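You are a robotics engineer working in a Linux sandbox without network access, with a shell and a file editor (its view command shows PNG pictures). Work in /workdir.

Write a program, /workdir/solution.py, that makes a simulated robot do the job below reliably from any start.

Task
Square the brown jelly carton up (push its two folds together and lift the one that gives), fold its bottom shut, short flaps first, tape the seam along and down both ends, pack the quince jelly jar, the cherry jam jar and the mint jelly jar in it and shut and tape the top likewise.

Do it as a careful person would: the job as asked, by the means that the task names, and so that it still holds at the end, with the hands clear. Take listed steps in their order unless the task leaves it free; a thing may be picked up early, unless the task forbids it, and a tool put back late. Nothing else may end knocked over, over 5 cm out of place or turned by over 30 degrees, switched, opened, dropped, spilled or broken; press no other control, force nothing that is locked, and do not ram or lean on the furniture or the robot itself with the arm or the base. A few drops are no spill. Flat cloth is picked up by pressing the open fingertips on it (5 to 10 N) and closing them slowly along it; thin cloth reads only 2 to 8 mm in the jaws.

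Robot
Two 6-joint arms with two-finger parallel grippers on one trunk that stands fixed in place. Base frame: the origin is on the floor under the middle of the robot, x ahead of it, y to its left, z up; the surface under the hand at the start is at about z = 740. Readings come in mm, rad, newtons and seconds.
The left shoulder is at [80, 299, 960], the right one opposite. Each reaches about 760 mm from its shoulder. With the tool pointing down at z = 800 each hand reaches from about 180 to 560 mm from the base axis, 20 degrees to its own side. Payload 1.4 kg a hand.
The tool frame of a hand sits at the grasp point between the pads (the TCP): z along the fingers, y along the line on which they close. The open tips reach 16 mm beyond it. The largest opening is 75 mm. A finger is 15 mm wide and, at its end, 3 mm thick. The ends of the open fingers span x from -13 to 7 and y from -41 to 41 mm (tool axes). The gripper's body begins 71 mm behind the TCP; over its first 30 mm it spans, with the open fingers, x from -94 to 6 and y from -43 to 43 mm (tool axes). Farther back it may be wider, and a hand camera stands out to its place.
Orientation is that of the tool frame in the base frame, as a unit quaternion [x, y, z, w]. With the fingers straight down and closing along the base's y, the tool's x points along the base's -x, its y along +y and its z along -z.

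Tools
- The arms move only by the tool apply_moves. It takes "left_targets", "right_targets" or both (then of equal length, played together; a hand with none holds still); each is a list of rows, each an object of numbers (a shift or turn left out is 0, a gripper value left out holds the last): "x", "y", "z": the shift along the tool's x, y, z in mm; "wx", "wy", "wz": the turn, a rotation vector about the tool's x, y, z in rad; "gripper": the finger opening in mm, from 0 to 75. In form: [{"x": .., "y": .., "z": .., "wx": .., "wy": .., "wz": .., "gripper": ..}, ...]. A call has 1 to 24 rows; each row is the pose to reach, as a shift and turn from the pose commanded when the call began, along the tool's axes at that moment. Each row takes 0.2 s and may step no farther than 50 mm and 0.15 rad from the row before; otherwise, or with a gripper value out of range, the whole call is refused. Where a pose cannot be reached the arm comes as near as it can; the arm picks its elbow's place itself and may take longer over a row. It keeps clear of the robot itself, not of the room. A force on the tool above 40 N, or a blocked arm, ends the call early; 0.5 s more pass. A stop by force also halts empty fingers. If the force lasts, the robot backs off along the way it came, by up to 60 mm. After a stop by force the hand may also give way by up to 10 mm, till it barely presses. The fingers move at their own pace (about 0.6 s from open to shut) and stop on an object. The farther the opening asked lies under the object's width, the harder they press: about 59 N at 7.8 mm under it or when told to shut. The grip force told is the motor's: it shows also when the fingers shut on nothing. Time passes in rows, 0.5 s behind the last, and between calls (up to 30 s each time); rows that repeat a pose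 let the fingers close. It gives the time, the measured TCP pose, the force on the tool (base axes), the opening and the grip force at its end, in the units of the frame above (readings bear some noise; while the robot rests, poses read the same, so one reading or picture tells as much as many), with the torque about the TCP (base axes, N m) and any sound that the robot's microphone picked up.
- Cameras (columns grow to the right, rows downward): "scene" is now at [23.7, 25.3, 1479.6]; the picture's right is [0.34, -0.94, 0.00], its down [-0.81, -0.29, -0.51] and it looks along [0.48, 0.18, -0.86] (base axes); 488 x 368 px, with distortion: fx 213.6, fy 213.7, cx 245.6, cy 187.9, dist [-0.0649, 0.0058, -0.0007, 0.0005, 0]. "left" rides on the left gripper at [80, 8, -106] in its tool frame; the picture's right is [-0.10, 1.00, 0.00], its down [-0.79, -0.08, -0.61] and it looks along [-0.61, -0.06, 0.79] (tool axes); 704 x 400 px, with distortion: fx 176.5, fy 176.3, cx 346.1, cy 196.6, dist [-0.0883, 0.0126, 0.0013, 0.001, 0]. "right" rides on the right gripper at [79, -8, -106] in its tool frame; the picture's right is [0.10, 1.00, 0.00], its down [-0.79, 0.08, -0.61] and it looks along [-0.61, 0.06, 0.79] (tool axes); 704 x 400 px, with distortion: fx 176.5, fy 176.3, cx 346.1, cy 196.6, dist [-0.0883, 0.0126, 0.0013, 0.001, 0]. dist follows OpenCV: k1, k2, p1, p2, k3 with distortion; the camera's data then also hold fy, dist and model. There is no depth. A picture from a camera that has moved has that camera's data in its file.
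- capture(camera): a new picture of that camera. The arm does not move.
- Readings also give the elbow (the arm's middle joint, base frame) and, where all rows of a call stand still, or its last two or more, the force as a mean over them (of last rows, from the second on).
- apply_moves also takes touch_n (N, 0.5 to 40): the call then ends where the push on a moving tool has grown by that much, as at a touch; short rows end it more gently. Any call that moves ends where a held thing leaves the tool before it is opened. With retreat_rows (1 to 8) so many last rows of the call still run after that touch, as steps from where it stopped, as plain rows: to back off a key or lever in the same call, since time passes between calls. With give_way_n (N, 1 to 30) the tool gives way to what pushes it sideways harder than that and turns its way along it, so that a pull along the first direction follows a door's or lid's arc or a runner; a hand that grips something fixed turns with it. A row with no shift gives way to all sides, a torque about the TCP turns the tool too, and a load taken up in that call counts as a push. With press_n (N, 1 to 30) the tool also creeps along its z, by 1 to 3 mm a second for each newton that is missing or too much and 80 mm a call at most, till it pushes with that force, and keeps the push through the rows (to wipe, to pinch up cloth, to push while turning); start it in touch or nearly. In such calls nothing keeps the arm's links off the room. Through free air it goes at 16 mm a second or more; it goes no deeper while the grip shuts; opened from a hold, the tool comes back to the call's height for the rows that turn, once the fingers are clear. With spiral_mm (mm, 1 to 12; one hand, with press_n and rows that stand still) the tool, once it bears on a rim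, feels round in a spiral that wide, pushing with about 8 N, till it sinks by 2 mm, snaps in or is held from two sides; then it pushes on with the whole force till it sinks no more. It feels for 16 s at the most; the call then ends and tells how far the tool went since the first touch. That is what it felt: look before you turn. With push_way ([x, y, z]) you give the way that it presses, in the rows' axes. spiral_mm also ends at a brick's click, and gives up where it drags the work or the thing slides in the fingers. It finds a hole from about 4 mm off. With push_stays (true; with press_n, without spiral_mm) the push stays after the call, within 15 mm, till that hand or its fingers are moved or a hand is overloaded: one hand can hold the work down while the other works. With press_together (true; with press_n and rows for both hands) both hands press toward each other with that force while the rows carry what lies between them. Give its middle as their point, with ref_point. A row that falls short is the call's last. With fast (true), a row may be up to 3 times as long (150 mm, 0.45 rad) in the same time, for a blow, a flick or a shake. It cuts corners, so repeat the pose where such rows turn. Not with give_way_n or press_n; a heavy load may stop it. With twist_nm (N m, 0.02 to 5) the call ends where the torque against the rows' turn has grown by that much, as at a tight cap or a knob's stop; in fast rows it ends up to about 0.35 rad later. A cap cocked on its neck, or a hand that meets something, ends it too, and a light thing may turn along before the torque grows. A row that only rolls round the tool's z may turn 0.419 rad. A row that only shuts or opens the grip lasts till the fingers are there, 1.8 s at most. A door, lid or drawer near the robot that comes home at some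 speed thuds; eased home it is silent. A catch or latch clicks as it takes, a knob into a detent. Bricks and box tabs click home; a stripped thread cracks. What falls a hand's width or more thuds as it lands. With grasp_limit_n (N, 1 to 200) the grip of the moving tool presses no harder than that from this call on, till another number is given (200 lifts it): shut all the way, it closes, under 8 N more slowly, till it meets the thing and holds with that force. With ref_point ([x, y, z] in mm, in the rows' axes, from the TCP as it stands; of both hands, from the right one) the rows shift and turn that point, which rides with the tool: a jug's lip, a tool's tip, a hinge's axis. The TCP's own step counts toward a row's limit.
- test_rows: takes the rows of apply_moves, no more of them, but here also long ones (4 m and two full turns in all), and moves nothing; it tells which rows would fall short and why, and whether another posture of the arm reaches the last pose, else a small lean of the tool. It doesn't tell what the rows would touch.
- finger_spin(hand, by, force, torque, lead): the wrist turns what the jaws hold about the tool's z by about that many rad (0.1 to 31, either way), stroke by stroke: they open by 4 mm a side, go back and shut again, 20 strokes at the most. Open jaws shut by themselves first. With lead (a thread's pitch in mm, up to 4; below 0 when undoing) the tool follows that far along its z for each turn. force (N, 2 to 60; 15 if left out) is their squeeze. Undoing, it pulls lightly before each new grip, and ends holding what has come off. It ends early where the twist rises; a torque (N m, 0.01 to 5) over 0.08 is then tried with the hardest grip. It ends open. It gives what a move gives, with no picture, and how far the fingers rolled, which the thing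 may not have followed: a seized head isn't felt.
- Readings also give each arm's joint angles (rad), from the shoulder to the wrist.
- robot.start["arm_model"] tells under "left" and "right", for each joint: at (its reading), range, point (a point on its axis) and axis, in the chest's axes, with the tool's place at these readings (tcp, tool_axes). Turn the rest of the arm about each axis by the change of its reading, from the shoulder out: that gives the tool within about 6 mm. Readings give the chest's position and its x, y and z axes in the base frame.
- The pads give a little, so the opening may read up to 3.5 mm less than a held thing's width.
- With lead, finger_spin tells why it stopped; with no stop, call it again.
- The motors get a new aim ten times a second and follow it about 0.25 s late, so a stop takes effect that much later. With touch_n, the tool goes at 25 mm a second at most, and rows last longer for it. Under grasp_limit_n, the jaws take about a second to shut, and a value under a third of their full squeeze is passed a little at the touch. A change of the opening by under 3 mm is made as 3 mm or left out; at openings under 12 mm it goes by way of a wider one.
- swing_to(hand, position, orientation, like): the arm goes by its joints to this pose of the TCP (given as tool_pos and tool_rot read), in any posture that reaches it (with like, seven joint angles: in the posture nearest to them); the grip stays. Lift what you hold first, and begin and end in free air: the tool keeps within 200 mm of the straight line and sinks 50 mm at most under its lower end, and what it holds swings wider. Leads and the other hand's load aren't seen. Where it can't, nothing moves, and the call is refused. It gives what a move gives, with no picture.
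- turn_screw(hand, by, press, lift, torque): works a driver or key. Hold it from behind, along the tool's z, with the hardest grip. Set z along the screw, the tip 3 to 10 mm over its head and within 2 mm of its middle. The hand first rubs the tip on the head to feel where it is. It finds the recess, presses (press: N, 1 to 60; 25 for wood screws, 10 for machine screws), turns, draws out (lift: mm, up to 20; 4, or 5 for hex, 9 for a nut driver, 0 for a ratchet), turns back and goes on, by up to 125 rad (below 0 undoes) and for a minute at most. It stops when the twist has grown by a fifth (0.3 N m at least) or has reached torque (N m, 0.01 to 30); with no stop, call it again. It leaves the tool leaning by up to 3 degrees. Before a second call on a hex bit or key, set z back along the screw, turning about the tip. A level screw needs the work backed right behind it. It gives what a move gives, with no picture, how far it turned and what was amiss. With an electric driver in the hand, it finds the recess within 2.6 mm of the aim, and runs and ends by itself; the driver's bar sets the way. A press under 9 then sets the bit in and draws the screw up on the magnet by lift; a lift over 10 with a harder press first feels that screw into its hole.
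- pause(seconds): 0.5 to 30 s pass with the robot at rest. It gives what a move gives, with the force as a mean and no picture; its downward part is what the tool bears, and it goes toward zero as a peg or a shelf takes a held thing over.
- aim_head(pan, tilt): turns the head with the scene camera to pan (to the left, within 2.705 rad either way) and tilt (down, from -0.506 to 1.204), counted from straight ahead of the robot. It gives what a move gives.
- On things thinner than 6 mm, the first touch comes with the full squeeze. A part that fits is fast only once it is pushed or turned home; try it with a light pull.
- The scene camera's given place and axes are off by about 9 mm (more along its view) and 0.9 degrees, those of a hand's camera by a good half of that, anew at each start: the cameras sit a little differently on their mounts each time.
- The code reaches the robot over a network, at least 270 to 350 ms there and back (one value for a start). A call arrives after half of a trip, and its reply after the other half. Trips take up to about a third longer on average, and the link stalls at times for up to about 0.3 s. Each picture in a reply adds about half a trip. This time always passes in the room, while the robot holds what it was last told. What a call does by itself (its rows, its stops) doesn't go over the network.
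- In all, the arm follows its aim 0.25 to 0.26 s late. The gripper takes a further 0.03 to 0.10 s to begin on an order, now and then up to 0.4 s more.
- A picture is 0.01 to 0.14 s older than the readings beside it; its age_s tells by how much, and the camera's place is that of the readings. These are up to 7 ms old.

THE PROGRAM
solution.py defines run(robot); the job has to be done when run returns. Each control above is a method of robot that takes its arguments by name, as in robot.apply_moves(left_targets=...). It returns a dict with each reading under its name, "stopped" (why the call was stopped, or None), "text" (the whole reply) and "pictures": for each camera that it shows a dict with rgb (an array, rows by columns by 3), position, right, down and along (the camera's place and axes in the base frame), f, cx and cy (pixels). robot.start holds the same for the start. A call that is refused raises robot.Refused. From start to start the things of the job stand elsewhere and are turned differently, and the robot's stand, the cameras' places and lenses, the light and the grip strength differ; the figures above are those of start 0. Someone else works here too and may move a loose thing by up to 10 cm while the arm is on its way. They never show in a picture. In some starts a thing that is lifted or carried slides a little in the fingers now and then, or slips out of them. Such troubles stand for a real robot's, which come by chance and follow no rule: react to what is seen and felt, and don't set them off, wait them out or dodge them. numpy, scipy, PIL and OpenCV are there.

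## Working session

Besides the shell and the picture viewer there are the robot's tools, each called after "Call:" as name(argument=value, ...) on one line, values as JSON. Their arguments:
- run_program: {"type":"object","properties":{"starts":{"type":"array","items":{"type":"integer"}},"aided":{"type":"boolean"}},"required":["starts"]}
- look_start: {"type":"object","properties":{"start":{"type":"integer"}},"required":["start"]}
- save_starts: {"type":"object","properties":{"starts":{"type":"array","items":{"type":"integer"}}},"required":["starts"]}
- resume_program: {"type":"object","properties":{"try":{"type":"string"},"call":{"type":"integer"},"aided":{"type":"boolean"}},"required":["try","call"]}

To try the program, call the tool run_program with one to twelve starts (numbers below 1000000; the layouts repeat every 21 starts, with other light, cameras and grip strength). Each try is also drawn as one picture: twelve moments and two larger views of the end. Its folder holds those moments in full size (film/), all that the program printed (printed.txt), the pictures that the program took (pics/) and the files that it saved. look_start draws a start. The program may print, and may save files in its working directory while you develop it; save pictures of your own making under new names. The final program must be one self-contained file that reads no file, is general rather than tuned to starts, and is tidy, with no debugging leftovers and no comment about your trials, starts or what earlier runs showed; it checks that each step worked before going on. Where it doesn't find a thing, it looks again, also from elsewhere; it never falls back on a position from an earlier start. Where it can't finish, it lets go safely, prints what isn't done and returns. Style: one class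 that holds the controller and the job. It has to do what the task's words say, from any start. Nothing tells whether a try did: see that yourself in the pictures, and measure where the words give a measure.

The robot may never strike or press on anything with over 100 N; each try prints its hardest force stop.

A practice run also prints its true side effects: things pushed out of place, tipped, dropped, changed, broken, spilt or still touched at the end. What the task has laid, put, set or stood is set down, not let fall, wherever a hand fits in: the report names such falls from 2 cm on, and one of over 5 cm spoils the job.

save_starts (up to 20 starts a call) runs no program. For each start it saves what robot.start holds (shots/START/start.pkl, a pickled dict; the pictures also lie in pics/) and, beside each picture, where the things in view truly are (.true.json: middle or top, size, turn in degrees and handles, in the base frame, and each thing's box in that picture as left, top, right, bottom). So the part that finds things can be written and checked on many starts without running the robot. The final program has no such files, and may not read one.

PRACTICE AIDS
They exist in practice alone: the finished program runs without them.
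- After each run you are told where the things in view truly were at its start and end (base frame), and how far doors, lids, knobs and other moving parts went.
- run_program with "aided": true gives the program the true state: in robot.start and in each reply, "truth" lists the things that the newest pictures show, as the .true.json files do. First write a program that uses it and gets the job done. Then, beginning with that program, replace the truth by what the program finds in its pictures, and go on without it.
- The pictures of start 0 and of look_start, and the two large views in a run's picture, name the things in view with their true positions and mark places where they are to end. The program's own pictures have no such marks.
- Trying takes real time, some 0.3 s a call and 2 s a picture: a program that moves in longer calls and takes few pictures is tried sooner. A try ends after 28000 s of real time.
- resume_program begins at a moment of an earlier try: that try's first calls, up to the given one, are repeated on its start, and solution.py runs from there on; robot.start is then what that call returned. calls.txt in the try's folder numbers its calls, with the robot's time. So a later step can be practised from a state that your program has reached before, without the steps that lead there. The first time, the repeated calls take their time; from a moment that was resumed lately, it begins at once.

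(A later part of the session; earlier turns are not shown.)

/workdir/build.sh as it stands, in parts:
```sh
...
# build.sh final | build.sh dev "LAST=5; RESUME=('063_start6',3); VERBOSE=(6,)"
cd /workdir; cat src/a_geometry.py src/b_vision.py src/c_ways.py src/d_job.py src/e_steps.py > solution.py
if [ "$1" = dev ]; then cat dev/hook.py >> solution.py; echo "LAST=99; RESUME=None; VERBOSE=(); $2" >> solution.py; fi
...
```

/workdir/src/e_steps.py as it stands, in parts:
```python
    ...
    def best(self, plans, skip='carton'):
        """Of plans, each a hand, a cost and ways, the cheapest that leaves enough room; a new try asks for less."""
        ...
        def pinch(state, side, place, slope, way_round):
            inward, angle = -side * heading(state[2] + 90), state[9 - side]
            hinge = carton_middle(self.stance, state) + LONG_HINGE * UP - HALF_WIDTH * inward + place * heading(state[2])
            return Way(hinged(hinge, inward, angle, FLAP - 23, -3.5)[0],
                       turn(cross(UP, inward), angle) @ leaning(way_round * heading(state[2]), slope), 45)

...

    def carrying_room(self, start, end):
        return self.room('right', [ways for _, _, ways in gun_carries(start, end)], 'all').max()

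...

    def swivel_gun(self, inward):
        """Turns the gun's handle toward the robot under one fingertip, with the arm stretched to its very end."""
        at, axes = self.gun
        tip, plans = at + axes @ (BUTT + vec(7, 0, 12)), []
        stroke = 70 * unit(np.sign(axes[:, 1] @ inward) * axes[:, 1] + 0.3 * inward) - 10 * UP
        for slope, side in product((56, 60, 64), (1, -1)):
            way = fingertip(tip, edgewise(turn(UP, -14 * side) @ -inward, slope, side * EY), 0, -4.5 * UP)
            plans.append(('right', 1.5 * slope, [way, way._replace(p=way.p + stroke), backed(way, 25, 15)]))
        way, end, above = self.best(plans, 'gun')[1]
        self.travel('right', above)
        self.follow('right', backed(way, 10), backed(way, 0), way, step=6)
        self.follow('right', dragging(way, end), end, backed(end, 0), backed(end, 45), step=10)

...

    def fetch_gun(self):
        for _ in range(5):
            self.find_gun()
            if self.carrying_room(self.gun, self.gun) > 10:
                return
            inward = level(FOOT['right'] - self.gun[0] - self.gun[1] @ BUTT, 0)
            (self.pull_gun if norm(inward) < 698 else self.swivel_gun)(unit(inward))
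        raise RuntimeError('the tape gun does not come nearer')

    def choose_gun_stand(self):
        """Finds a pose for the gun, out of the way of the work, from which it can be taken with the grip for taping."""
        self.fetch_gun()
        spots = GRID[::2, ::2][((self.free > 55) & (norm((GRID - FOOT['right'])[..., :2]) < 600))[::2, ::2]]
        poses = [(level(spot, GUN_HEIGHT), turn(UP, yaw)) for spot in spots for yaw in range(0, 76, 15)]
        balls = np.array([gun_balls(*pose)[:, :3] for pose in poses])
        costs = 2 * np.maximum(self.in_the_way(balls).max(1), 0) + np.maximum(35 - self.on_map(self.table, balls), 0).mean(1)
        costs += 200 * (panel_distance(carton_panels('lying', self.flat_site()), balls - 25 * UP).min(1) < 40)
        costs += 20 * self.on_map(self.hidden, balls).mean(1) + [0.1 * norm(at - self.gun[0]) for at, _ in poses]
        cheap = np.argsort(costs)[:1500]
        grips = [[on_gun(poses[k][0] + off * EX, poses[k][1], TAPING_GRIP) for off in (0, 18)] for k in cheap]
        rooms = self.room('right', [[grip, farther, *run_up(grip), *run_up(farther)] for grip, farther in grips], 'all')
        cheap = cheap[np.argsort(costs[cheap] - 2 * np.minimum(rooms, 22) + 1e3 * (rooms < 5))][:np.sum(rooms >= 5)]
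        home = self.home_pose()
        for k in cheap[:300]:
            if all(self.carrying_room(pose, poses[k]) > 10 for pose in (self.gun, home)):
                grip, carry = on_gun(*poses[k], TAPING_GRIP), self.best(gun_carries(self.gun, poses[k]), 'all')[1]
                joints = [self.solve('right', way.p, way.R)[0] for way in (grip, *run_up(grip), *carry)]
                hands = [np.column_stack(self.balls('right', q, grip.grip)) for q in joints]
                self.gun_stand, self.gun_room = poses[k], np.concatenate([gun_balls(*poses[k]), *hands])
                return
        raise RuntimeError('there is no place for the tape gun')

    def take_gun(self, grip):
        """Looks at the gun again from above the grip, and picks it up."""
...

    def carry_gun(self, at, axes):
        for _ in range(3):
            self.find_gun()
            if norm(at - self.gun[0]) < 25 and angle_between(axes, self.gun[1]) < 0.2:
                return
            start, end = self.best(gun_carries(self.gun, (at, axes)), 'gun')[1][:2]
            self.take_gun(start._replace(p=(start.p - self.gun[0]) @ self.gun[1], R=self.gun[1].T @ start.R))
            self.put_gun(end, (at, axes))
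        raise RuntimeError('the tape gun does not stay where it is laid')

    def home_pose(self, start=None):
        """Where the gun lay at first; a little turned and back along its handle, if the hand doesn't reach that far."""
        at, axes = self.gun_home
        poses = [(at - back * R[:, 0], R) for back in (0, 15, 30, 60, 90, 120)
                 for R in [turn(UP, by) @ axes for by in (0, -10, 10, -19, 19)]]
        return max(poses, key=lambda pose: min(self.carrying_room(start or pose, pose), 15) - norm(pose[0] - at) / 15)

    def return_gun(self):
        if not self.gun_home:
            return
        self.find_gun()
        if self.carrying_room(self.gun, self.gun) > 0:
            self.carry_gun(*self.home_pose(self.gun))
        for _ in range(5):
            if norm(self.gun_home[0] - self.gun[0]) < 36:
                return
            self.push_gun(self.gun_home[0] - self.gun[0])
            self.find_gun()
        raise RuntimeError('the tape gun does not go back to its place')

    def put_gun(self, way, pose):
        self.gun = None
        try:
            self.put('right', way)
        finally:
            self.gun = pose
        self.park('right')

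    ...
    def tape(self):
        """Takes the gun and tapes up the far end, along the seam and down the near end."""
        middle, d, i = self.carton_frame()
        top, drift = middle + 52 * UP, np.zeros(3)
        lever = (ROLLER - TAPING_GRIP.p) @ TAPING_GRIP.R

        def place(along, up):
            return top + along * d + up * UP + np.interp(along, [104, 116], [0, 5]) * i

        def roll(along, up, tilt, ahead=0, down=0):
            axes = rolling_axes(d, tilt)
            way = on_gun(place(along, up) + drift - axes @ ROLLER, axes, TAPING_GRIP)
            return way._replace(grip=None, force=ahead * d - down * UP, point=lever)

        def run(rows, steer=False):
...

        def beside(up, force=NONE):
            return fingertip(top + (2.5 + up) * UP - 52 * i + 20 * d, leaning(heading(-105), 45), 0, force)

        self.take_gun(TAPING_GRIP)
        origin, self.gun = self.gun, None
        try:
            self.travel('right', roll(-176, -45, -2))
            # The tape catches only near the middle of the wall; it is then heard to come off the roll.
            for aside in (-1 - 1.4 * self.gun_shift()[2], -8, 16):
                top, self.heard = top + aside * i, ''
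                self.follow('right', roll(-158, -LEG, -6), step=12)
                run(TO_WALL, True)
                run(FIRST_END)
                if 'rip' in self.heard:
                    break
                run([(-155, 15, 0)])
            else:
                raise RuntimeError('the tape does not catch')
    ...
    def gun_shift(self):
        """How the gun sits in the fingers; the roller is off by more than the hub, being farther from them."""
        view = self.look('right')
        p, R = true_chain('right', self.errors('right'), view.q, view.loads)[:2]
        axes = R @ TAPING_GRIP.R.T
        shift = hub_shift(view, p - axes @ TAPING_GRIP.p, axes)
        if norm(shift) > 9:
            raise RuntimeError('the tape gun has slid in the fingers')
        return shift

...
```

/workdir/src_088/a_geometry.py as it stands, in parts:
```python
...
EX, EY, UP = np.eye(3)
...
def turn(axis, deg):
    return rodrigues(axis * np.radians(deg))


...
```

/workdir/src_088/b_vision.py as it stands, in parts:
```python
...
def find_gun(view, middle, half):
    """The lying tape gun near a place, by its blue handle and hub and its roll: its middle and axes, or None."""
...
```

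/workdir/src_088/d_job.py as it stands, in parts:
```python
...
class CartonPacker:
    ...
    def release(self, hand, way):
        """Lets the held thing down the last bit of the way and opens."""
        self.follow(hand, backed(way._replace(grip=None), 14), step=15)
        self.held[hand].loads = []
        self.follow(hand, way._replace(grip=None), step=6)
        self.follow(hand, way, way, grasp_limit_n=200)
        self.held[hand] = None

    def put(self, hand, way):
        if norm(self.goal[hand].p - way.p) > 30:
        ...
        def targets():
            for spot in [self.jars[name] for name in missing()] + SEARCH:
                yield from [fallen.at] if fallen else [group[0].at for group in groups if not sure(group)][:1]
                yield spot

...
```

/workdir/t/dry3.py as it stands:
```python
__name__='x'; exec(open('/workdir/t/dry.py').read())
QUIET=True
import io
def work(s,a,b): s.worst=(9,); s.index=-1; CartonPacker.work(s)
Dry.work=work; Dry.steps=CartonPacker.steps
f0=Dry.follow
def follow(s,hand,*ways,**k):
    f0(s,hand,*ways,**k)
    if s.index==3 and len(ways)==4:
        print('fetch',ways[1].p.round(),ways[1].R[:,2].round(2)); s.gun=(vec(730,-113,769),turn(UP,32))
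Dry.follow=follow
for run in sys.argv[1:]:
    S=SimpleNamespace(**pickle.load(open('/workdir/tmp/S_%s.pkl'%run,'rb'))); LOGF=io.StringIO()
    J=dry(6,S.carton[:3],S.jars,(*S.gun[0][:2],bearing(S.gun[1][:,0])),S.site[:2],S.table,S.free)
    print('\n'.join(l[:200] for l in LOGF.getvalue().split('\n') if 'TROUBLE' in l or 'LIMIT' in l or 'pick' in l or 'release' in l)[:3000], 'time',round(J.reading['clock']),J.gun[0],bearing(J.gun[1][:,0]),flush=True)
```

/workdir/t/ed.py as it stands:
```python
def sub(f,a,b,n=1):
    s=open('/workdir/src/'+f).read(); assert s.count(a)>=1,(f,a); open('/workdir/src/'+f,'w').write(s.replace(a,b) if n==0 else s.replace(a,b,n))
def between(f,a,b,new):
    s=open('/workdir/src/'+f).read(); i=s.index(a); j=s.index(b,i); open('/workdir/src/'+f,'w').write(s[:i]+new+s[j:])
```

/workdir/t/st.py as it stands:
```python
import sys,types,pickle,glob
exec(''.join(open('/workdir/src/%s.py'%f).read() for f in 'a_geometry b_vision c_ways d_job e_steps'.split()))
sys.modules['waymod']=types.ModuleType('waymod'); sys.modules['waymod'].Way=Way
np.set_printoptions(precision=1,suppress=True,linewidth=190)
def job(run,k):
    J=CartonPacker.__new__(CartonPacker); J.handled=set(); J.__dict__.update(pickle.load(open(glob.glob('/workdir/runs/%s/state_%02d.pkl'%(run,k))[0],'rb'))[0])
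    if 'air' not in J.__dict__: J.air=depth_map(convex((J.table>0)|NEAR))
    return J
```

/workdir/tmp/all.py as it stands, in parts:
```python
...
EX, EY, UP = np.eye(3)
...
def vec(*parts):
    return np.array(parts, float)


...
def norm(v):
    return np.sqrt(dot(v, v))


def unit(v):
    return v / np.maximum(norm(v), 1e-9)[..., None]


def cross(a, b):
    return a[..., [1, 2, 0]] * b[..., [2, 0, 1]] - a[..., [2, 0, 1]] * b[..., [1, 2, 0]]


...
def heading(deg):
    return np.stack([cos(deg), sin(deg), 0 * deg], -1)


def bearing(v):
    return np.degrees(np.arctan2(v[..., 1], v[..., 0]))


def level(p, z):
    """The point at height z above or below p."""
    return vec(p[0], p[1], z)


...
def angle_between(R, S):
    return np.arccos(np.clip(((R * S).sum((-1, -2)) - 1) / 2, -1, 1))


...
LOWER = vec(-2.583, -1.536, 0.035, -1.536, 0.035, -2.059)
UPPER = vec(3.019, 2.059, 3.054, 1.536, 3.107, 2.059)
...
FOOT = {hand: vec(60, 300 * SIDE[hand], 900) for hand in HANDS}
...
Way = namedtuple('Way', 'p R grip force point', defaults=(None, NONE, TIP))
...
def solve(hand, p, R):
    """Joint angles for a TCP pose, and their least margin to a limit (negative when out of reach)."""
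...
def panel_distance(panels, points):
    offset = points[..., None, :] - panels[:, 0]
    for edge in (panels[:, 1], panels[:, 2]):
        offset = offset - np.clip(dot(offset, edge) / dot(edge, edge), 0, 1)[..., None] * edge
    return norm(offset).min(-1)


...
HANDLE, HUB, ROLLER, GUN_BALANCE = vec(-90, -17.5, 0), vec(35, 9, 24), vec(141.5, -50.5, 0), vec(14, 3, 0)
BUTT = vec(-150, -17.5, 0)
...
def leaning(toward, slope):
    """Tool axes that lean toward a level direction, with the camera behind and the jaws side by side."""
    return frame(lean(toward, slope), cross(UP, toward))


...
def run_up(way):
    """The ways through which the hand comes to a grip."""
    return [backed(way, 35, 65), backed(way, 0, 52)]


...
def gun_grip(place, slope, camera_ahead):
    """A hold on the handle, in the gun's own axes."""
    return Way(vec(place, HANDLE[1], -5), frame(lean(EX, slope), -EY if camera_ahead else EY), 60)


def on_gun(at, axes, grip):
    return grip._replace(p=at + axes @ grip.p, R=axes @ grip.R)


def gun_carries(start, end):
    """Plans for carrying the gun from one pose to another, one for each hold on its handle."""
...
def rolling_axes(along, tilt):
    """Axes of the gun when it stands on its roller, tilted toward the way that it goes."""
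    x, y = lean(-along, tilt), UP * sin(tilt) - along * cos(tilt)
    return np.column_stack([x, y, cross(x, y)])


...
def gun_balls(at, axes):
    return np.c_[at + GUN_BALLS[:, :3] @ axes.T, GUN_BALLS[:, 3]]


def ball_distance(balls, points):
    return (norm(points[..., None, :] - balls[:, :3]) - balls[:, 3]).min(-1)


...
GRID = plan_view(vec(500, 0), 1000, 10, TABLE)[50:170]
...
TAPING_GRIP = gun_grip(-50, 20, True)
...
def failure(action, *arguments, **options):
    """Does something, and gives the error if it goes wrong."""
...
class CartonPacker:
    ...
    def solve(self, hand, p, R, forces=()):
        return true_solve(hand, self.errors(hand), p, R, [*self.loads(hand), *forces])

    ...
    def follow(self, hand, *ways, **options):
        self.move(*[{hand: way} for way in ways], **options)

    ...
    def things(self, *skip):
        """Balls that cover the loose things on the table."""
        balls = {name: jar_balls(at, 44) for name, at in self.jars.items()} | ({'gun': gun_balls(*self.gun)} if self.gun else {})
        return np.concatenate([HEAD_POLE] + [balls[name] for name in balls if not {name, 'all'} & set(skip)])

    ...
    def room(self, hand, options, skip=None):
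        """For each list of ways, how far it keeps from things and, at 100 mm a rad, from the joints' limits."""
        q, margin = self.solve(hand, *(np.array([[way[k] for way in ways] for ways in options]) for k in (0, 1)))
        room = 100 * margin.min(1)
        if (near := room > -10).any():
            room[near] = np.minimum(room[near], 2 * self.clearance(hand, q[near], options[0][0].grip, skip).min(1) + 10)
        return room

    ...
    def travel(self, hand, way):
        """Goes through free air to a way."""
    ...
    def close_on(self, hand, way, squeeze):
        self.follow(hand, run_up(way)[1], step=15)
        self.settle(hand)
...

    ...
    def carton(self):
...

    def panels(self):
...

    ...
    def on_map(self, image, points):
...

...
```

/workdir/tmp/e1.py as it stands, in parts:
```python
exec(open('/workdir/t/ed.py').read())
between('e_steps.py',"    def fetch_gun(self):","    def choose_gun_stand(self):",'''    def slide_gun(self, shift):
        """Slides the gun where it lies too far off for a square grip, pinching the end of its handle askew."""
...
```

View /workdir/runs/088_start149/film.png

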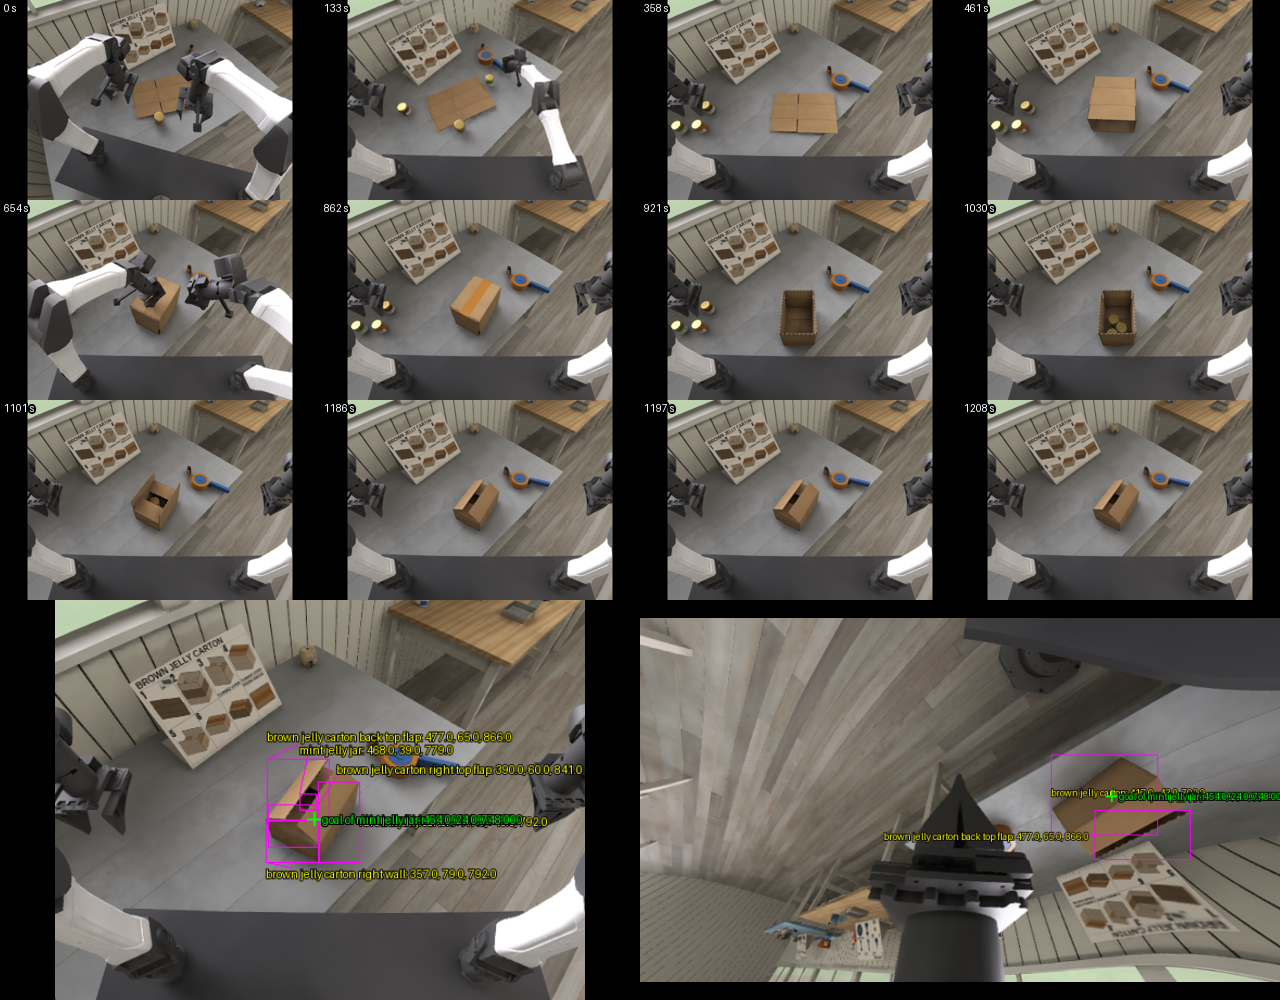

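```bash
cd /workdir && ls runs/088_start149/ | grep state | tail -2; cat > tmp/k4.py <<'E'
__name__='x'; exec(open('/workdir/t/st.py').read())
J=job('088_start149',17); J.tries=0
print(J.gun[0],bearing(J.gun[1][:,0]),J.gun_stand[0],bearing(J.gun_stand[1][:,0]),J.carton[:3])
for place, slope, ca in product((-50, -75, -100, -125), (-15, -8, 0, 15, 30, 38, 45), (False, True)):
    if ca or slope >= np.interp(place, [-100, -75, -50], [-15, -8, 15]):
        o=[]
        for pose in (J.gun,J.gun_stand):
            w=on_gun(*pose,gun_grip(place,slope,ca)); W=[w,*run_up(w)]
            q,m=J.solve('right',np.array([x.p for x in W]),np.array([x.R for x in W]))
            o.append((round(100*m.min()),np.minimum(q-LOWER,UPPER-q).min(0).argmin(),round(J.room('right',[W],'gun')[0])))
        if max(o[0][2],o[1][2])>-12: print(place,slope,ca,*[tuple(map(int,x)) for x in o])
E
python3 tmp/k4.py
```

```text
state_16.pkl
state_17.pkl
[ 637.2 -286.1  769. ] 72.75 [ 620. -280.  769.] 59.99999999999999 [446.8  18.8 149.8]
-50 15 True (-41, 3, -41) (10, 5, 10)
-50 30 False (-42, 3, -42) (17, 3, 17)
-50 30 True (-36, 3, -36) (14, 5, 14)
-50 38 False (-38, 3, -38) (31, 3, 30)
-50 38 True (-37, 3, -37) (15, 5, 15)
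-50 45 False (-37, 3, -37) (42, 3, 32)
-50 45 True (-39, 3, -39) (16, 5, 0)
-75 0 True (-49, 3, -49) (-8, 3, -8)
-75 15 False (-51, 3, -51) (-10, 3, -10)
-75 15 True (-41, 3, -41) (15, 5, 15)
-75 30 False (-42, 3, -42) (23, 3, 23)
-75 30 True (-39, 3, -39) (20, 5, 20)
-75 38 False (-40, 3, -40) (35, 3, 30)
-75 38 True (-42, 3, -42) (22, 5, 22)
-75 45 False (-41, 3, -41) (43, 3, 32)
-75 45 True (-45, 3, -45) (22, 5, 0)
-100 0 True (-47, 3, -47) (-2, 3, -2)
-100 15 False (-48, 3, -48) (-2, 3, -2)
-100 15 True (-42, 3, -42) (20, 5, 20)
-100 30 False (-43, 3, -43) (27, 3, 27)
-100 30 True (-44, 3, -44) (25, 5, 23)
-100 38 False (-43, 3, -43) (37, 3, 30)
-100 38 True (-47, 3, -47) (28, 5, 0)
-100 45 False (-45, 3, -45) (43, 3, 32)
-125 0 True (-46, 3, -46) (13, 3, 13)
-125 15 False (-47, 3, -47) (10, 3, 10)
-125 15 True (-44, 3, -44) (25, 5, 23)
-125 30 False (-45, 3, -45) (30, 3, 29)
-125 30 True (-49, 3, -49) (31, 5, 0)
-125 38 False (-47, 3, -47) (38, 3, 30)
-125 45 False (-51, 3, -51) (42, 3, 22)
```

```bash
cd /workdir && sed -n 103,175p src/a_geometry.py; cat >> tmp/k4.py <<'E'
np.set_printoptions(precision=2)
for yaw in (55,60,65,70,73,80):
    w=on_gun(J.gun[0],turn(UP,yaw),gun_grip(-100,30,False)); print(yaw,*J.solve('right',w.p,w.R), *J.solve('right',*run_up(w)[0][:2]))
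E
python3 tmp/k4.py | tail -6
```

```text
# ---------------------------------------------------------------- arms

LOWER = vec(-2.583, -1.536, 0.035, -1.536, 0.035, -2.059)
UPPER = vec(3.019, 2.059, 3.054, 1.536, 3.107, 2.059)
UPPER_ARM, FOREARM, CRANK, WRIST = 264.0, np.hypot(245, 60), np.arctan2(60, 245), 74.0
STIFFNESS = vec(80, 80, 80, 10, 10, 10)                     # N m / rad, of the motors
GIVE = np.radians([0.06, 0.05, 0.045, 0.2, 0.3, 0.15])      # rad / N m, unseen by the motors
PLAY = np.radians([0, 0, 0, 0.15, 0.15, 0.15])
LINK_MASS = (1.4, 1.0, 0.45, 0.4, 0.7)
FOOT = {hand: vec(60, 300 * SIDE[hand], 900) for hand in HANDS}
TIP, TIP_CORNER = vec(0, 0, 15), 2.3     # the fingertips, and how much lower their corner is when they lean

# A pose of the TCP, the opening, and the force that the hand is to exert at a point given in its own axes.
Way = namedtuple('Way', 'p R grip force point', defaults=(None, NONE, TIP))


def chain(hand, q):
    """TCP, tool axes, and a point on and the direction of each joint's axis."""
    s = SIDE[hand]
    out = heading(np.degrees(-s * q[..., 0]))
    across = cross(UP, out)

    def along(pitch):
        return np.sin(pitch)[..., None] * out + np.cos(pitch)[..., None] * UP

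    shoulder = FOOT[hand] + 60.1 * UP + 20 * out
    elbow = shoulder + UPPER_ARM * along(q[..., 1])
    knuckle = elbow + FOREARM * along(q[..., 1] + q[..., 2] - CRANK)
    link = along(q[..., 1:4].sum(-1))
    wrist = knuckle + WRIST * link
    yaw, roll = s * (q[..., 4:5] - np.pi / 2), -s * q[..., 5:6]
    z = link * np.cos(yaw) + across * np.sin(yaw)
    x0 = cross(across, link)
    x = x0 * np.cos(roll) + cross(z, x0) * np.sin(roll)
    points = np.stack([FOOT[hand] + 0 * out, shoulder, elbow, knuckle, wrist, wrist], -2)
    axes = np.stack([0 * out - s * UP, across, across, across, -s * x0, -s * z], -2)
    return wrist + 166.2 * z + 44.2 * x, np.stack([x, cross(z, x), z], -1), points, axes


def solve(hand, p, R):
    """Joint angles for a TCP pose, and their least margin to a limit (negative when out of reach)."""
    s, x, z = SIDE[hand], R[..., 0], R[..., 2]
    wrist = p - 166.2 * z - 44.2 * x - FOOT[hand] - 60.1 * UP
    out = heading(bearing(wrist))
    across = cross(UP, out)
    pitch = np.arctan2(dot(z, out), z[..., 2]) % (2 * np.pi)
    a, b = dot(wrist, out) - 20 - WRIST * np.sin(pitch), wrist[..., 2] - WRIST * np.cos(pitch)
    bend = np.arccos(np.clip((a * a + b * b - UPPER_ARM ** 2 - FOREARM ** 2) / (2 * UPPER_ARM * FOREARM), -1, 1))
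    lift = np.arctan2(a, b) - np.arctan2(FOREARM * np.sin(bend), UPPER_ARM + FOREARM * np.cos(bend))
    x0 = np.cos(pitch)[..., None] * out - np.sin(pitch)[..., None] * UP
    q = np.stack([-s * np.radians(bearing(wrist)), lift, bend + CRANK, pitch - lift - bend - CRANK,
                  np.pi / 2 + s * np.arcsin(np.clip(dot(z, across), -1, 1)),
                  -s * np.arctan2(dot(x, cross(z, x0)), dot(x, x0))], -1)
    stretch = (UPPER_ARM + FOREARM - np.hypot(a, b)) / 100
    return q, np.minimum(np.minimum(q - LOWER, UPPER - q).min(-1), stretch)


def torques(hand, q, loads, own_weight=False):
    """Joint torques of forces on the hand, given as (point in tool axes, force)."""
    p, R, points, axes = chain(hand, q)
    pulls = [(6, p + carried(R, point), force) for point, force in loads]
    if own_weight:
        middles = [(points[..., k, :] + points[..., k + 1, :]) / 2 for k in range(1, 5)]
        middles.append(points[..., 5, :] + 70 * R[..., 2])
        pulls += [(k + 2, at, -9.81 * mass * UP) for k, (at, mass) in enumerate(zip(middles, LINK_MASS))]
    return sum((np.arange(6) < n) * dot(axes, cross(at[..., None, :] - points, force[..., None, :]))
               for n, at, force in pulls) / 1000


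def sag(hand, q, loads):
    torque = torques(hand, q, loads, own_weight=True)
    return GIVE * torque + PLAY * np.tanh(torque / 0.05)

55 [-0.2   1.14  0.92  0.81  1.12 -1.07] 0.35906953839254924 [-0.26  1.    0.82  1.08  1.11 -1.13] 0.2777889029394805
60 [-0.21  1.25  0.71  0.96  1.1  -1.17] 0.19983240304370098 [-0.26  1.17  0.49  1.29  1.09 -1.24] 0.09413125936499342
65 [-0.21  1.48  0.22  1.26  1.09 -1.27] -0.012288901580388938 [-0.27  1.31  0.23  1.46  1.08 -1.34] -0.14176922015557467
70 [-0.21  1.49  0.22  1.31  1.08 -1.38] -0.175687226025409 [-0.27  1.32  0.23  1.51  1.08 -1.44] -0.32813450127067884
73 [-0.21  1.49  0.22  1.34  1.08 -1.44] -0.2737013336022335 [-0.27  1.33  0.23  1.53  1.08 -1.5 ] -0.4394949972146924
80 [-0.21  1.49  0.23  1.4   1.08 -1.57] -0.5003317120453254 [-0.26  1.34  0.23  1.59  1.08 -1.63] -0.6959342442735896
```

```bash
cd /workdir && python3 - <<'E'
exec(open('/workdir/t/ed.py').read())
between('e_steps.py',"    def carrying_room(self, start, end):","    def swivel_gun(self, inward):",'''    def carrying_room(self, start, end, skip='all'):
        return self.room('right', [ways for _, _, ways in gun_carries(start, end)], skip).max()

    def slide_gun(self, inward, goal):
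        """Pinches the end of the gun's handle, askew if need be, and slides it to where it is better to carry from."""
        (at, axes), end_of_handle, plans = self.gun, BUTT + vec(11, 0, 5), []
        for shift, by in product((0, 40, 80, 120), range(-45, 46, 15)):
            pose = at + shift * inward, turn(UP, by) @ axes
            centres = gun_balls(*pose)[:, :3]
            gaps = np.minimum(ball_distance(self.things('gun'), centres), panel_distance(self.panels(), centres) + 5)
            if self.on_map(self.table, pose[0]) < 40:
                continue
            cost = shift / 10 + abs(by) / 5 + 2 * max(30 - gaps.min(), 0)
            cost -= 2 * min(self.carrying_room(pose, goal or pose, 'gun' if goal else 'all'), 30)
            for slope, skew in product((0, 30, 45, 55), range(-40, 41, 10)):
                grip = Way(at + axes @ end_of_handle, leaning(turn(UP, skew) @ axes[:, 0], slope), 75)
                end = Way(pose[0] + pose[1] @ end_of_handle, leaning(pose[1][:, 0], slope), 75)
                plans.append(('right', cost + abs(skew) / 4, [grip, end, *run_up(grip), *run_up(end)]))
        grip, end = self.best(plans, 'gun')[1][:2]
        self.travel('right', run_up(grip)[0])
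        self.close_on('right', grip, 15)
        self.follow('right', end._replace(grip=0), step=12)
        self.follow('right', end, end, *run_up(end)[::-1], step=15, grasp_limit_n=200)

''')
between('e_steps.py',"    def fetch_gun(self):","        spots = GRID[::2, ::2][((self.free > 55)",'''    def fetch_gun(self, goal=None):
        """Moves the gun on the table where no square grip reaches it, or none that also reaches its goal."""
        inward = level(FOOT['right'] - self.gun[0] - self.gun[1] @ BUTT, 0)
        if norm(inward) < 698:
            self.slide_gun(unit(inward), goal)
        else:
            self.swivel_gun(unit(inward))

    def choose_gun_stand(self):
        """Finds a pose for the gun, out of the way of the work, from which it can be taken with the grip for taping."""
        for _ in range(5):
            self.find_gun()
            if self.carrying_room(self.gun, self.gun) > 10:
                break
            self.fetch_gun()
        else:
            raise RuntimeError('the tape gun does not come nearer')
''')
between('e_steps.py',"    def carry_gun(self, at, axes):","    def home_pose(",'''    def carry_gun(self, goal):
        for _ in range(5):
            self.find_gun()
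            at, axes = self.gun
            if norm(at - goal[0]) < 25 and angle_between(axes, goal[1]) < 0.2:
                return
            if self.carrying_room(self.gun, goal, 'gun') < min(self.carrying_room(goal, goal, 'gun') - 5, 0):
                self.fetch_gun(goal)
                continue
            start, end = self.best(gun_carries(self.gun, goal), 'gun')[1][:2]
            self.take_gun(start._replace(p=(start.p - at) @ axes, R=axes.T @ start.R))
            self.put_gun(end, goal)
        raise RuntimeError('the tape gun does not stay where it is laid')

''')
sub('e_steps.py',"self.carry_gun(*self.","self.carry_gun(self.",0)
sub('e_steps.py',"""        top, drift = middle + 52 * UP, np.zeros(3)
        lever = (ROLLER - TAPING_GRIP.p) @ TAPING_GRIP.R
""","""        top, drift = middle + 52 * UP, np.zeros(3)
        lever = (ROLLER - TAPING_GRIP.p) @ TAPING_GRIP.R    # from the TCP to the roller
""")
sub('e_steps.py',"""            axes = rolling_axes(d, tilt)
            way = on_gun(place(along, up) + drift - axes @ ROLLER, axes, TAPING_GRIP)
            return way._replace(grip=None, force=ahead * d - down * UP, point=lever)
""","""            R = rolling_axes(d, tilt) @ TAPING_GRIP.R
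            return Way(place(along, up) + drift - R @ lever, R, None, ahead * d - down * UP, lever)
""")
sub('e_steps.py',"""            # The tape catches only near the middle of the wall; it is then heard to come off the roll.
            for aside in (-1 - 1.4 * self.gun_shift()[2], -8, 16):
""","""            shift = self.gun_shift()
            lever = lever + (shift[0] - 2.5) * TAPING_GRIP.R[0]
            # The tape catches only near the middle of the wall; it is then heard to come off the roll.
            for aside in (-1 - 1.4 * shift[2], -8, 16):
""")
sub('e_steps.py',"if norm(shift) > 9:","if norm((shift - 2.5 * EX) / (12, 9, 9)) > 1:")
E
grep -n "def hub_shift" -A22 src/b_vision.py; grep -h hub_shift runs/08[2348]*/log.txt | tr -d '[]' | awk '{print $2,$3,$4}' | python3 -c "
import sys,numpy as np
a=np.loadtxt(sys.stdin); print(len(a),np.median(a,0),a.std(0)); print(np.sort(a[:,0])[[0,1,2,3,-8,-7,-6,-5,-4,-3,-2,-1]],np.sort(a[:,2])[[0,1,2,3,-4,-3,-2,-1]])"
```

```text
325:def hub_shift(view, at, axes):
326-    """How far the held gun's hub is from where it should be, along the gun's axes."""
327-    spokes = heading(np.arange(0, 360, 10)) @ axes.T
328-    hub = at + axes @ HUB
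329-    spokes = spokes[in_picture(view, project(view, hub + 40 * spokes), 8)]
330-
331-    def score(shift, gap):
332-        inner, outer = (sample(view.warm, project(view, hub + axes @ shift + (36 + g) * spokes)) for g in (-gap, gap))
333-        return np.mean(np.tanh(outer / 0.3) - np.tanh(inner / 0.3))
334-
335-    shift = NONE
336-    for gap in (9, 4, 1.5):
337-        shift, fit = climb(lambda shift: score(shift, gap), shift, np.full(3, gap / 3))
338-    return shift if fit > 0.8 else np.full(3, np.inf)
339-
340-
341-def taped(view, middle, along, across, span):
342-    """The share of a stretch on the carton's face that differs in colour from the card on both sides of it."""
343-    points = middle + np.linspace(*span, 12)[:, None, None] * along + vec(-44, -8, 8, 44)[:, None] * across
344-    points = points[in_sight(view, points).all(1)]
345-    if len(points) < 6:
346-        return np.nan
347-    colours = np.stack([sample(image, project(view, points)) for image in (view.light, view.warm, view.lime)], -1)
91 [1.4 0.3 0.6] [2.29270539 0.68924493 3.05525455]
[-1.8 -1.5 -1.3 -0.8  5.6  6.2  7.2  7.2  7.5  7.6 10.2 10.8] [-10.4 -10.3  -6.3  -6.1   5.4   5.4   5.6   5.9]
```

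```bash
cd /workdir && sed -i 's/(shift\[0\] - 2.5)/(shift[0] - 1.5)/; s/(shift - 2.5 \* EX)/(shift - 1.5 * EX)/' src/e_steps.py && cat > tmp/k3.py <<'E'
__name__='x'; exec(open('/workdir/t/st.py').read())
import time
def stub(J):
    J.travel=lambda h,w: 0; J.settle=lambda h:0; J.tries=0
    def close_on(h,w,s): J.g0=w
    def follow(h,*w,**k):
        if len(w)==1:
            yaw=bearing(cross(w[0].R[:,1],UP)); R=turn(UP,yaw); at=w[0].p-R@(BUTT+vec(11,0,5)); J.gun=(at,R)
            print('   pinch heading %.0f slope %.0f ->'%(bearing(cross(J.g0.R[:,1],UP)),np.degrees(np.arccos(-J.g0.R[2,2]))),at,round(yaw),end=' ')
    J.close_on=close_on; J.follow=follow
J=job('088_start149',17); stub(J)
for g in ((637,-286,73),(660,-260,80),(600,-250,100),(560,-240,60),(600,-280,0),(600,-230,140)):
    J.gun=(level(g,769),turn(UP,g[2])); t=time.time(); print(g,'room %.0f'%J.carrying_room(J.gun,J.gun_stand,'gun'),end=' ')
    for _ in range(3):
        if J.carrying_room(J.gun,J.gun_stand,'gun')>0: break
        print(failure(J.fetch_gun,J.gun_stand),'room %.0f'%J.carrying_room(J.gun,J.gun_stand,'gun'),'%.1fs'%(time.time()-t))
    print()
for run,gs in (('088_start149',[(803,-56,55)]),('085_start31',[(882,-137,22),(877,-150,23)])):
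    J=job(run,3); stub(J)
    for g in gs:
        J.gun=(level(g,769),turn(UP,g[2])); print(g,failure(J.fetch_gun),'room %.0f'%J.carrying_room(J.gun,J.gun))
J=job('088_start140',16); stub(J); print(J.gun_stand[0],bearing(J.gun_stand[1][:,0]))
for g in ((480,-480,90),(480,-480,150),(480,-480,-40),(480,-480,-100),(520,-240,60),(400,-400,10),(560,-200,90)):
    J.gun=(level(g,769),turn(UP,g[2])); t=time.time(); print(g,'room %.0f'%J.carrying_room(J.gun,J.gun_stand,'gun'),end=' ')
    for _ in range(3):
        if J.carrying_room(J.gun,J.gun_stand,'gun')>0: break
        print(failure(J.fetch_gun,J.gun_stand),'room %.0f'%J.carrying_room(J.gun,J.gun_stand,'gun'),'%.1fs'%(time.time()-t))
    print()
E
python3 tmp/k3.py
```

```text
(637, -286, 73) room -37    pinch heading 33 slope 45 -> [ 637. -286.  769.] 43 None room 32 0.5s

(660, -260, 80) room -77    pinch heading 40 slope 45 -> [ 660. -260.  769.] 50 None room 32 0.4s

(600, -250, 100) room -43 no hand reaches there room -43 0.4s
no hand reaches there room -43 0.8s
no hand reaches there room -43 1.3s

(560, -240, 60) room 32 
(600, -280, 0) room 32 
(600, -230, 140) room -47 no hand reaches there room -47 0.3s
no hand reaches there room -47 0.7s
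no hand reaches there room -47 1.0s

   pinch heading 25 slope 55 -> [763.5 -62.5 769. ] 40 (803, -56, 55) None room 31
   pinch heading 12 slope 55 -> [ 802.7 -147.4  769. ] 22 (882, -137, 22) None room 32
   pinch heading 13 slope 55 -> [ 797.5 -158.7  769. ] 23 (877, -150, 23) None room 32
[ 440. -520.  769.] 29.999999999999996
(480, -480, 90) room 15 
(480, -480, 150) room 14 
(480, -480, -40) room 32 
(480, -480, -100) room 31 
(520, -240, 60) room 32 
(400, -400, 10) room 31 
(560, -200, 90) room -6    pinch heading 60 slope 45 -> [ 560. -200.  769.] 60 None room 32 0.7s
```

```bash
cd /workdir && python3 - <<'E'
exec(open('/workdir/t/ed.py').read())
between('e_steps.py',"    def slide_gun(self, inward, goal):","    def swivel_gun(self, inward):",'''    def fetch_gun(self, goal=None):
        """Slides the gun to where it is better to carry from, pinching the end of its handle askew if need be."""
        (at, axes), end_of_handle, plans = self.gun, BUTT + vec(11, 0, 5), []
        inward = heading(bearing(FOOT['right'] - at - axes @ BUTT))
        for shift, by in product((0, 40, 80, 120), range(-45, 46, 15)):
            pose = at + shift * inward, turn(UP, by) @ axes
            centres = gun_balls(*pose)[:, :3]
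            gaps = np.minimum(ball_distance(self.things('gun'), centres), panel_distance(self.panels(), centres) + 5)
            cost = shift / 10 + abs(by) / 5 + 2 * max(30 - gaps.min(), 0) + 20 * max(40 - self.on_map(self.table, pose[0]), 0)
            cost -= 2 * min(self.carrying_room(pose, goal or pose, 'gun' if goal else 'all'), 30)
            for slope, skew in product((0, 30, 45, 55), range(-40, 41, 10)):
                grip = Way(at + axes @ end_of_handle, leaning(turn(UP, skew) @ axes[:, 0], slope), 75)
                end = Way(pose[0] + pose[1] @ end_of_handle, leaning(pose[1][:, 0], slope), 75)
                plans.append(('right', cost + abs(skew) / 4, [grip, end, *run_up(grip), *run_up(end)]))
        if failure(self.best, plans, 'gun'):
            return self.swivel_gun(inward)
        grip, end = self.best(plans, 'gun')[1][:2]
        self.travel('right', run_up(grip)[0])
        self.close_on('right', grip, 15)
        self.follow('right', end._replace(grip=0), step=12)
        self.follow('right', end, end, *run_up(end)[::-1], step=15, grasp_limit_n=200)

''')
between('e_steps.py',"    def fetch_gun(self, goal=None):\n        \"\"\"Moves the gun on","    def choose_gun_stand(self):","")
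sub('e_steps.py','''"""Turns the gun's handle toward the robot under one fingertip, with the arm stretched to its very end."""''','''"""Turns the gun's handle toward the robot under one fingertip, which reaches farther than a pinch."""''')
sub('e_steps.py',"for slope, side in product((56, 60, 64), (1, -1)):","for slope, side in product((30, 45, 56, 60, 64), (1, -1)):")
E
sed -i "s/^def stub(J):/def stub(J):\n    sw=J.swivel_gun\n    def swivel(i):\n        f=J.follow; J.follow=lambda *a,**k:0; sw(i); J.follow=f; J.gun=(J.gun[0],turn(UP,-30*np.sign(J.gun[1][:,1]@i))@J.gun[1]); print('swivel',end=' ')\n    J.swivel_gun=swivel/; s/(882,-137,22),/(885,-114,55),(888,-134,22),(882,-137,22),/" tmp/k3.py; python3 tmp/k3.py
```

```text
(637, -286, 73) room -37    pinch heading 33 slope 45 -> [ 637. -286.  769.] 43 None room 32 0.5s

(660, -260, 80) room -77    pinch heading 40 slope 45 -> [ 660. -260.  769.] 50 None room 32 0.4s

(600, -250, 100) room -43 swivel None room 28 0.4s

(560, -240, 60) room 32 
(600, -280, 0) room 32 
(600, -230, 140) room -47 swivel None room -47 0.3s
swivel None room -12 0.7s
   pinch heading 50 slope 45 -> [ 600. -230.  769.] 65 None room 32 1.2s

   pinch heading 25 slope 55 -> [763.5 -62.5 769. ] 40 (803, -56, 55) None room 31
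swivel (885, -114, 55) None room -59
swivel (888, -134, 22) None room -56
   pinch heading 12 slope 55 -> [ 802.7 -147.4  769. ] 22 (882, -137, 22) None room 32
   pinch heading 13 slope 55 -> [ 797.5 -158.7  769. ] 23 (877, -150, 23) None room 32
[ 440. -520.  769.] 29.999999999999996
(480, -480, 90) room 15 
(480, -480, 150) room 14 
(480, -480, -40) room 32 
(480, -480, -100) room 31 
(520, -240, 60) room 32 
(400, -400, 10) room 31 
(560, -200, 90) room -6    pinch heading 60 slope 45 -> [ 560. -200.  769.] 60 None room 32 0.8s
```

```bash
cd /workdir && python3 - <<'E'
exec(open('/workdir/t/ed.py').read())
sub('e_steps.py',"stroke = 70 * unit(np.sign(axes[:, 1] @ inward) * axes[:, 1] + 0.3 * inward) - 10 * UP","stroke = np.clip(130 * axes[:, 1] @ inward, -55, 55) * axes[:, 1] + 20 * inward - 10 * UP")
E
python3 t/dryall.py 6 12 | tail -6; python3 t/dry3.py 077_start11 | tail -3; sed -n '/== 4/,/== 5/p' runs/088_start136/log.txt runs/088_start141/log.txt | grep -v lag | cut -c1-200 | head -40; grep -B6 -A3 "TROUBLE #153" runs/088_start142/log.txt | cut -c1-420
```

```text
#### 6 [ 459.5  -47.4 -104. ] {'quince': [517.0, 249.0], 'cherry': [635.0, -6.0], 'mint': [336.0, -267.0]} [539.0, -406.0, 769.0] 10.0
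stand (array([ 460., -520.,  769.]), np.float64(30.0))
 time 777
#### 12 [452.4 -10.1 163. ] {'quince': [760.0, 237.0], 'cherry': [544.0, 261.0], 'mint': [490.0, -302.0]} (539, -506) 10
stand (array([ 500., -520.,  769.]), np.float64(45.0))
 time 797
  LIMIT -0.09 right 3 [ 434.8 -167.6  913.7]
  #150 pick right [ 323.8 -612.7  764. ] z [-0.12, -0.07, -0.99] | 
  #156 release right [ 236.9 -490.9  764. ] width 22 time 398 [ 308.6 -519.   769. ] -34.500000000000014
== 4 make room call 83 t=165 cpu=7
  #87 pick left [368.6  49.6 785. ] z [0.0, -0.0, -1.0] | quin[367  50 776] cher[517 378 776] mint[451 -70 776]
    width 52.9
  #93 release left [340. 540. 785.] width 52.9
  #101 pick left [450.6 -69.1 789. ] z [0.25, -0.23, -0.94] | quin[336 538 776] cher[517 378 776] mint[451 -70 776] blue[ 788 -170  769]y13
TROUBLE #105 the grip missed ['slide:1558', 'take_stock:1375', 'clear_jars:1483', 'shift_jar:1435', 'take_jar:1409', 'pick:2244', 'pick:1096']
  #114 jars quin[338.2 538. ] cher[518.2 375.8] mint[ 476.4 -112.1] | quin[336 538 776] cher[517 378 776] mint[ 478 -113  776]
  #117 pick left [ 474.9 -113.6  792. ] z [0.41, -0.4, -0.82] | quin[336 538 776] cher[517 378 776] mint[ 478 -113  776] blue[ 788 -170  769]y13
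    width 52.9
  #124 release left [240. 600. 792.] width 52.9
  #133 pick left [523.9 378.6 785. ] z [-0.0, 0.0, -1.0] | quin[336 538 776] cher[517 378 776] mint[234 589 776]
    width 53.2
  #139 release left [240. 480. 785.] width 53.2
  #152 measure scene 0.99 lying [425.7 -12.3 -57.9   2. ] | true [427.  -12.5 746.6] -57.8 open 2 tilt 2 
  #156 jars quin[336.9 538.6] cher[238.2 476.4] mint[235.2 589.4] | quin[336 538 776] cher[237 476 776] mint[234 589 776]
  #166 measure scene 0.98 lying [433.2 -28.7 -91.5   2. ] | true [434.8 -28.4 746.5] -91.6 open 2 tilt 2 
== 5 lay the tape gun ready call 166 t=322 cpu=13
== 4 make room call 69 t=123 cpu=7
  #69 measure scene 0.96 lying [ 486.4 -232.   -96.1    2. ] | true [ 493.4 -229.6  747.6] -95.9 open 2 tilt 1 
  #69 jars quin[605.8 182.8] cher[512.1 137.6] mint[ 261.9 -330.1] | quin[607 189 776] cher[512 142 776] mint[ 268 -332  776] blue[ 589 -506  769]y10
  #73 pick left [508.5 135.9 785. ] z [-0.0, -0.0, -1.0] | quin[607 189 776] cher[512 142 776] mint[ 268 -332  776] blue[ 589 -506  769]y10
    width 52.9
  #79 release left [360. 500. 785.] width 52.9
  #87 pick left [604.4 181.4 789. ] z [0.33, -0.07, -0.94] | quin[607 189 776] cher[360 503 776] mint[ 268 -332  776] blue[ 589 -506  769]y10
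TROUBLE #91 the grip missed ['slide:1558', 'take_stock:1375', 'clear_jars:1483', 'shift_jar:1435', 'take_jar:1409', 'pick:2244', 'pick:1096']
  #104 jars quin[635.6 277. ] cher[358.6 500.1] mint[ 260.4 -335.1] | quin[640 283 776] cher[360 503 776] mint[ 268 -332  776] blue[ 589 -506  769]y10
  #114 measure scene 0.96 lying [422.6 -28.9 -99.    2. ] | true [426.1 -26.2 748.2] -98.4 open 2 tilt 0 
  #114 jars quin[639.2 275.8] cher[366.2 501.2] mint[ 259. -328.] | quin[640 283 776] cher[360 503 776] mint[ 268 -332  776] blue[ 589 -506  769]y10
  #124 measure scene 0.95 lying [418.7 -21.9 -89.4   2. ] | true [421.6 -20.3 748.2] -89.1 open 2 tilt 0 
== 5 lay the tape gun ready call 124 t=225 cpu=11
  #140 measure scene 0.97 lying [404.9 -17.8 -88.9   2. ] | true [411.4 -23.  747. ] -89.5 open 2 tilt 2 
== 5 lay the tape gun ready call 140 t=265 cpu=12
  #144 pick right [ 589.9 -325.6  764. ] z [0.7, 0.13, -0.71] | quin[346 539 776] cher[648 319 776] mint[ 348 -526  776] blue[ 639 -306  769]y10
    width 21.7
  #150 release right [ 577.  -467.7  764. ] width 21.7
   !! #153 apply_moves None ["right hand out of reach, approached as far as the arm can: row 1 (row 1: the arm can't take that pose from this posture; short by 0.0 mm and 0.07 rad)"]
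TROUBLE #153 a pose was out of reach ['<lambda>:2118', 'carry_gun:1977', 'put_gun:2003', 'put:1114', 'release:2246', 'release:1108', 'follow:974', 'move:971', 'play:2258', 'play:955']
  #157 release right [ 589.9 -325.6  764. ] width 59.8
  #163 gun [ 615. -424.  769.] 44 1 | blue[ 617 -430  769]y43
== 6 calibrate there call 163 t=300 cpu=13
```

```bash
cd /workdir && python3 - <<'E'
exec(open('/workdir/t/ed.py').read())
sub('d_job.py',"""        self.follow(hand, way, way, grasp_limit_n=200)
        self.held[hand] = None
""","""        self.held[hand] = None
        self.follow(hand, way, way, grasp_limit_n=200)
""")
E
./build.sh final; awk 'length>120{n++; if(length>128)m++} END{print n,m}' solution.py; awk 'length>120{print FILENAME":"FNR": "length}' src/*.py | awk '{printf "%s%s ", $1,$2}' | sed 's/src\///g; s/_[a-z]*.py//g'; echo; python3 - <<'E'
import ast,re
s=open('/workdir/solution.py').read(); t=ast.parse(s)
names=set()
for n in ast.walk(t):
    if isinstance(n,ast.FunctionDef): names.add(n.name)
for n in t.body:
    if isinstance(n,ast.Assign):
        for x in ast.walk(n.targets[0]):
            if isinstance(x,ast.Name): names.add(x.id)
    if isinstance(n,(ast.Import,ast.ImportFrom)):
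        for a in n.names: names.add(a.asname or a.name)
print('unused',[n for n in names if len(re.findall(r'\b'+n+r'\b',s))<2])
for f in ast.walk(t):
    if isinstance(f,ast.FunctionDef):
        st={x.id for x in ast.walk(f) if isinstance(x,ast.Name) and isinstance(x.ctx,ast.Store)}|{a.arg for a in f.args.args}; ld={x.id for x in ast.walk(f) if isinstance(x,ast.Name) and isinstance(x.ctx,ast.Load)}
        if st-ld-{'_','self'}: print(f.name,st-ld-{'_'})
print('classes',[n.name for n in ast.walk(t) if isinstance(n,ast.ClassDef)])
print('nodoc',[f.name for f in t.body if isinstance(f,ast.FunctionDef) and not ast.get_docstring(f)])
E
sed -n 1,102p src/a_geometry.py
```

```text
2159 solution.py
28 4
b:220:124 b:244:125 b:284:127 b:293:121 b:309:132 c:48:122 c:80:131 d:22:123 d:32:125 d:174:129 d:249:127 d:307:122 d:342:125 d:470:122 e:143:122 e:197:126 e:200:124 e:201:126 e:232:124 e:275:121 e:293:127 e:343:121 e:419:123 e:514:126 e:568:125 e:698:130 e:740:128 e:752:122 
unused ['__init__']
classes ['CartonPacker']
nodoc ['vec', 'dot', 'norm', 'unit', 'cross', 'sin', 'cos', 'wrap', 'heading', 'bearing', 'rodrigues', 'turn', 'rotvec', 'angle_between', 'carried', 'sag', 'carton_middle', 'panel_corners', 'panel_distance', 'distort', 'project', 'in_picture', 'sample', 'rim_points', 'brown_mask', 'silhouette', 'centroid', 'ramp', 'edge_strength', 'place_camera', 'fingertip', 'raised', 'on_gun', 'jar_balls', 'gun_balls', 'ball_distance', 'convex', 'run']
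"""Square up a flat carton, shut and tape its bottom, pack three jars in it, shut and tape its top.

Lengths are in mm, forces in N; joint angles are in rad and all other angles in degrees. The arms are soft, so
forces are made by commanding beyond the contact. Arms and cameras are calibrated on the carton's outline.
"""
from collections import namedtuple
from itertools import product
from types import SimpleNamespace

import cv2
import numpy as np
from scipy.ndimage import map_coordinates
from scipy.optimize import least_squares, linear_sum_assignment
from scipy.sparse.csgraph import dijkstra
from scipy.spatial.transform import Rotation

EX, EY, UP = np.eye(3)
NONE = np.zeros(3)
TABLE = 740.0
HANDS = ('left', 'right')
SIDE = {'left': 1, 'right': -1}
OTHER = {'left': 'right', 'right': 'left'}


# ---------------------------------------------------------------- geometry

def vec(*parts):
    return np.array(parts, float)


def dot(a, b):
    return (a * b).sum(-1)


def norm(v):
    return np.sqrt(dot(v, v))


def unit(v):
    return v / np.maximum(norm(v), 1e-9)[..., None]


def cross(a, b):
    return a[..., [1, 2, 0]] * b[..., [2, 0, 1]] - a[..., [2, 0, 1]] * b[..., [1, 2, 0]]


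def sin(deg):
    return np.sin(np.radians(deg))


def cos(deg):
    return np.cos(np.radians(deg))


def wrap(deg, period=360):
    return (deg + period / 2) % period - period / 2


def heading(deg):
    return np.stack([cos(deg), sin(deg), 0 * deg], -1)


def bearing(v):
    return np.degrees(np.arctan2(v[..., 1], v[..., 0]))


def level(p, z):
    """The point at height z above or below p."""
    return vec(p[0], p[1], z)


def lean(toward, deg):
    """A downward direction that leans toward a level one."""
    return toward * sin(deg) - UP * cos(deg)


def rodrigues(rad):
    return Rotation.from_rotvec(rad).as_matrix()


def turn(axis, deg):
    return rodrigues(axis * np.radians(deg))


def rotvec(R):
    return Rotation.from_matrix(R).as_rotvec()


def frame(z, y):
    """Tool axes with the fingers along z, closing as nearly along y as can be."""
    y = unit(y - z * dot(y, z))
    return np.column_stack([cross(y, z), y, z])


def angle_between(R, S):
    return np.arccos(np.clip(((R * S).sum((-1, -2)) - 1) / 2, -1, 1))


def carried(R, local):
    return (R @ local[..., None])[..., 0]
```

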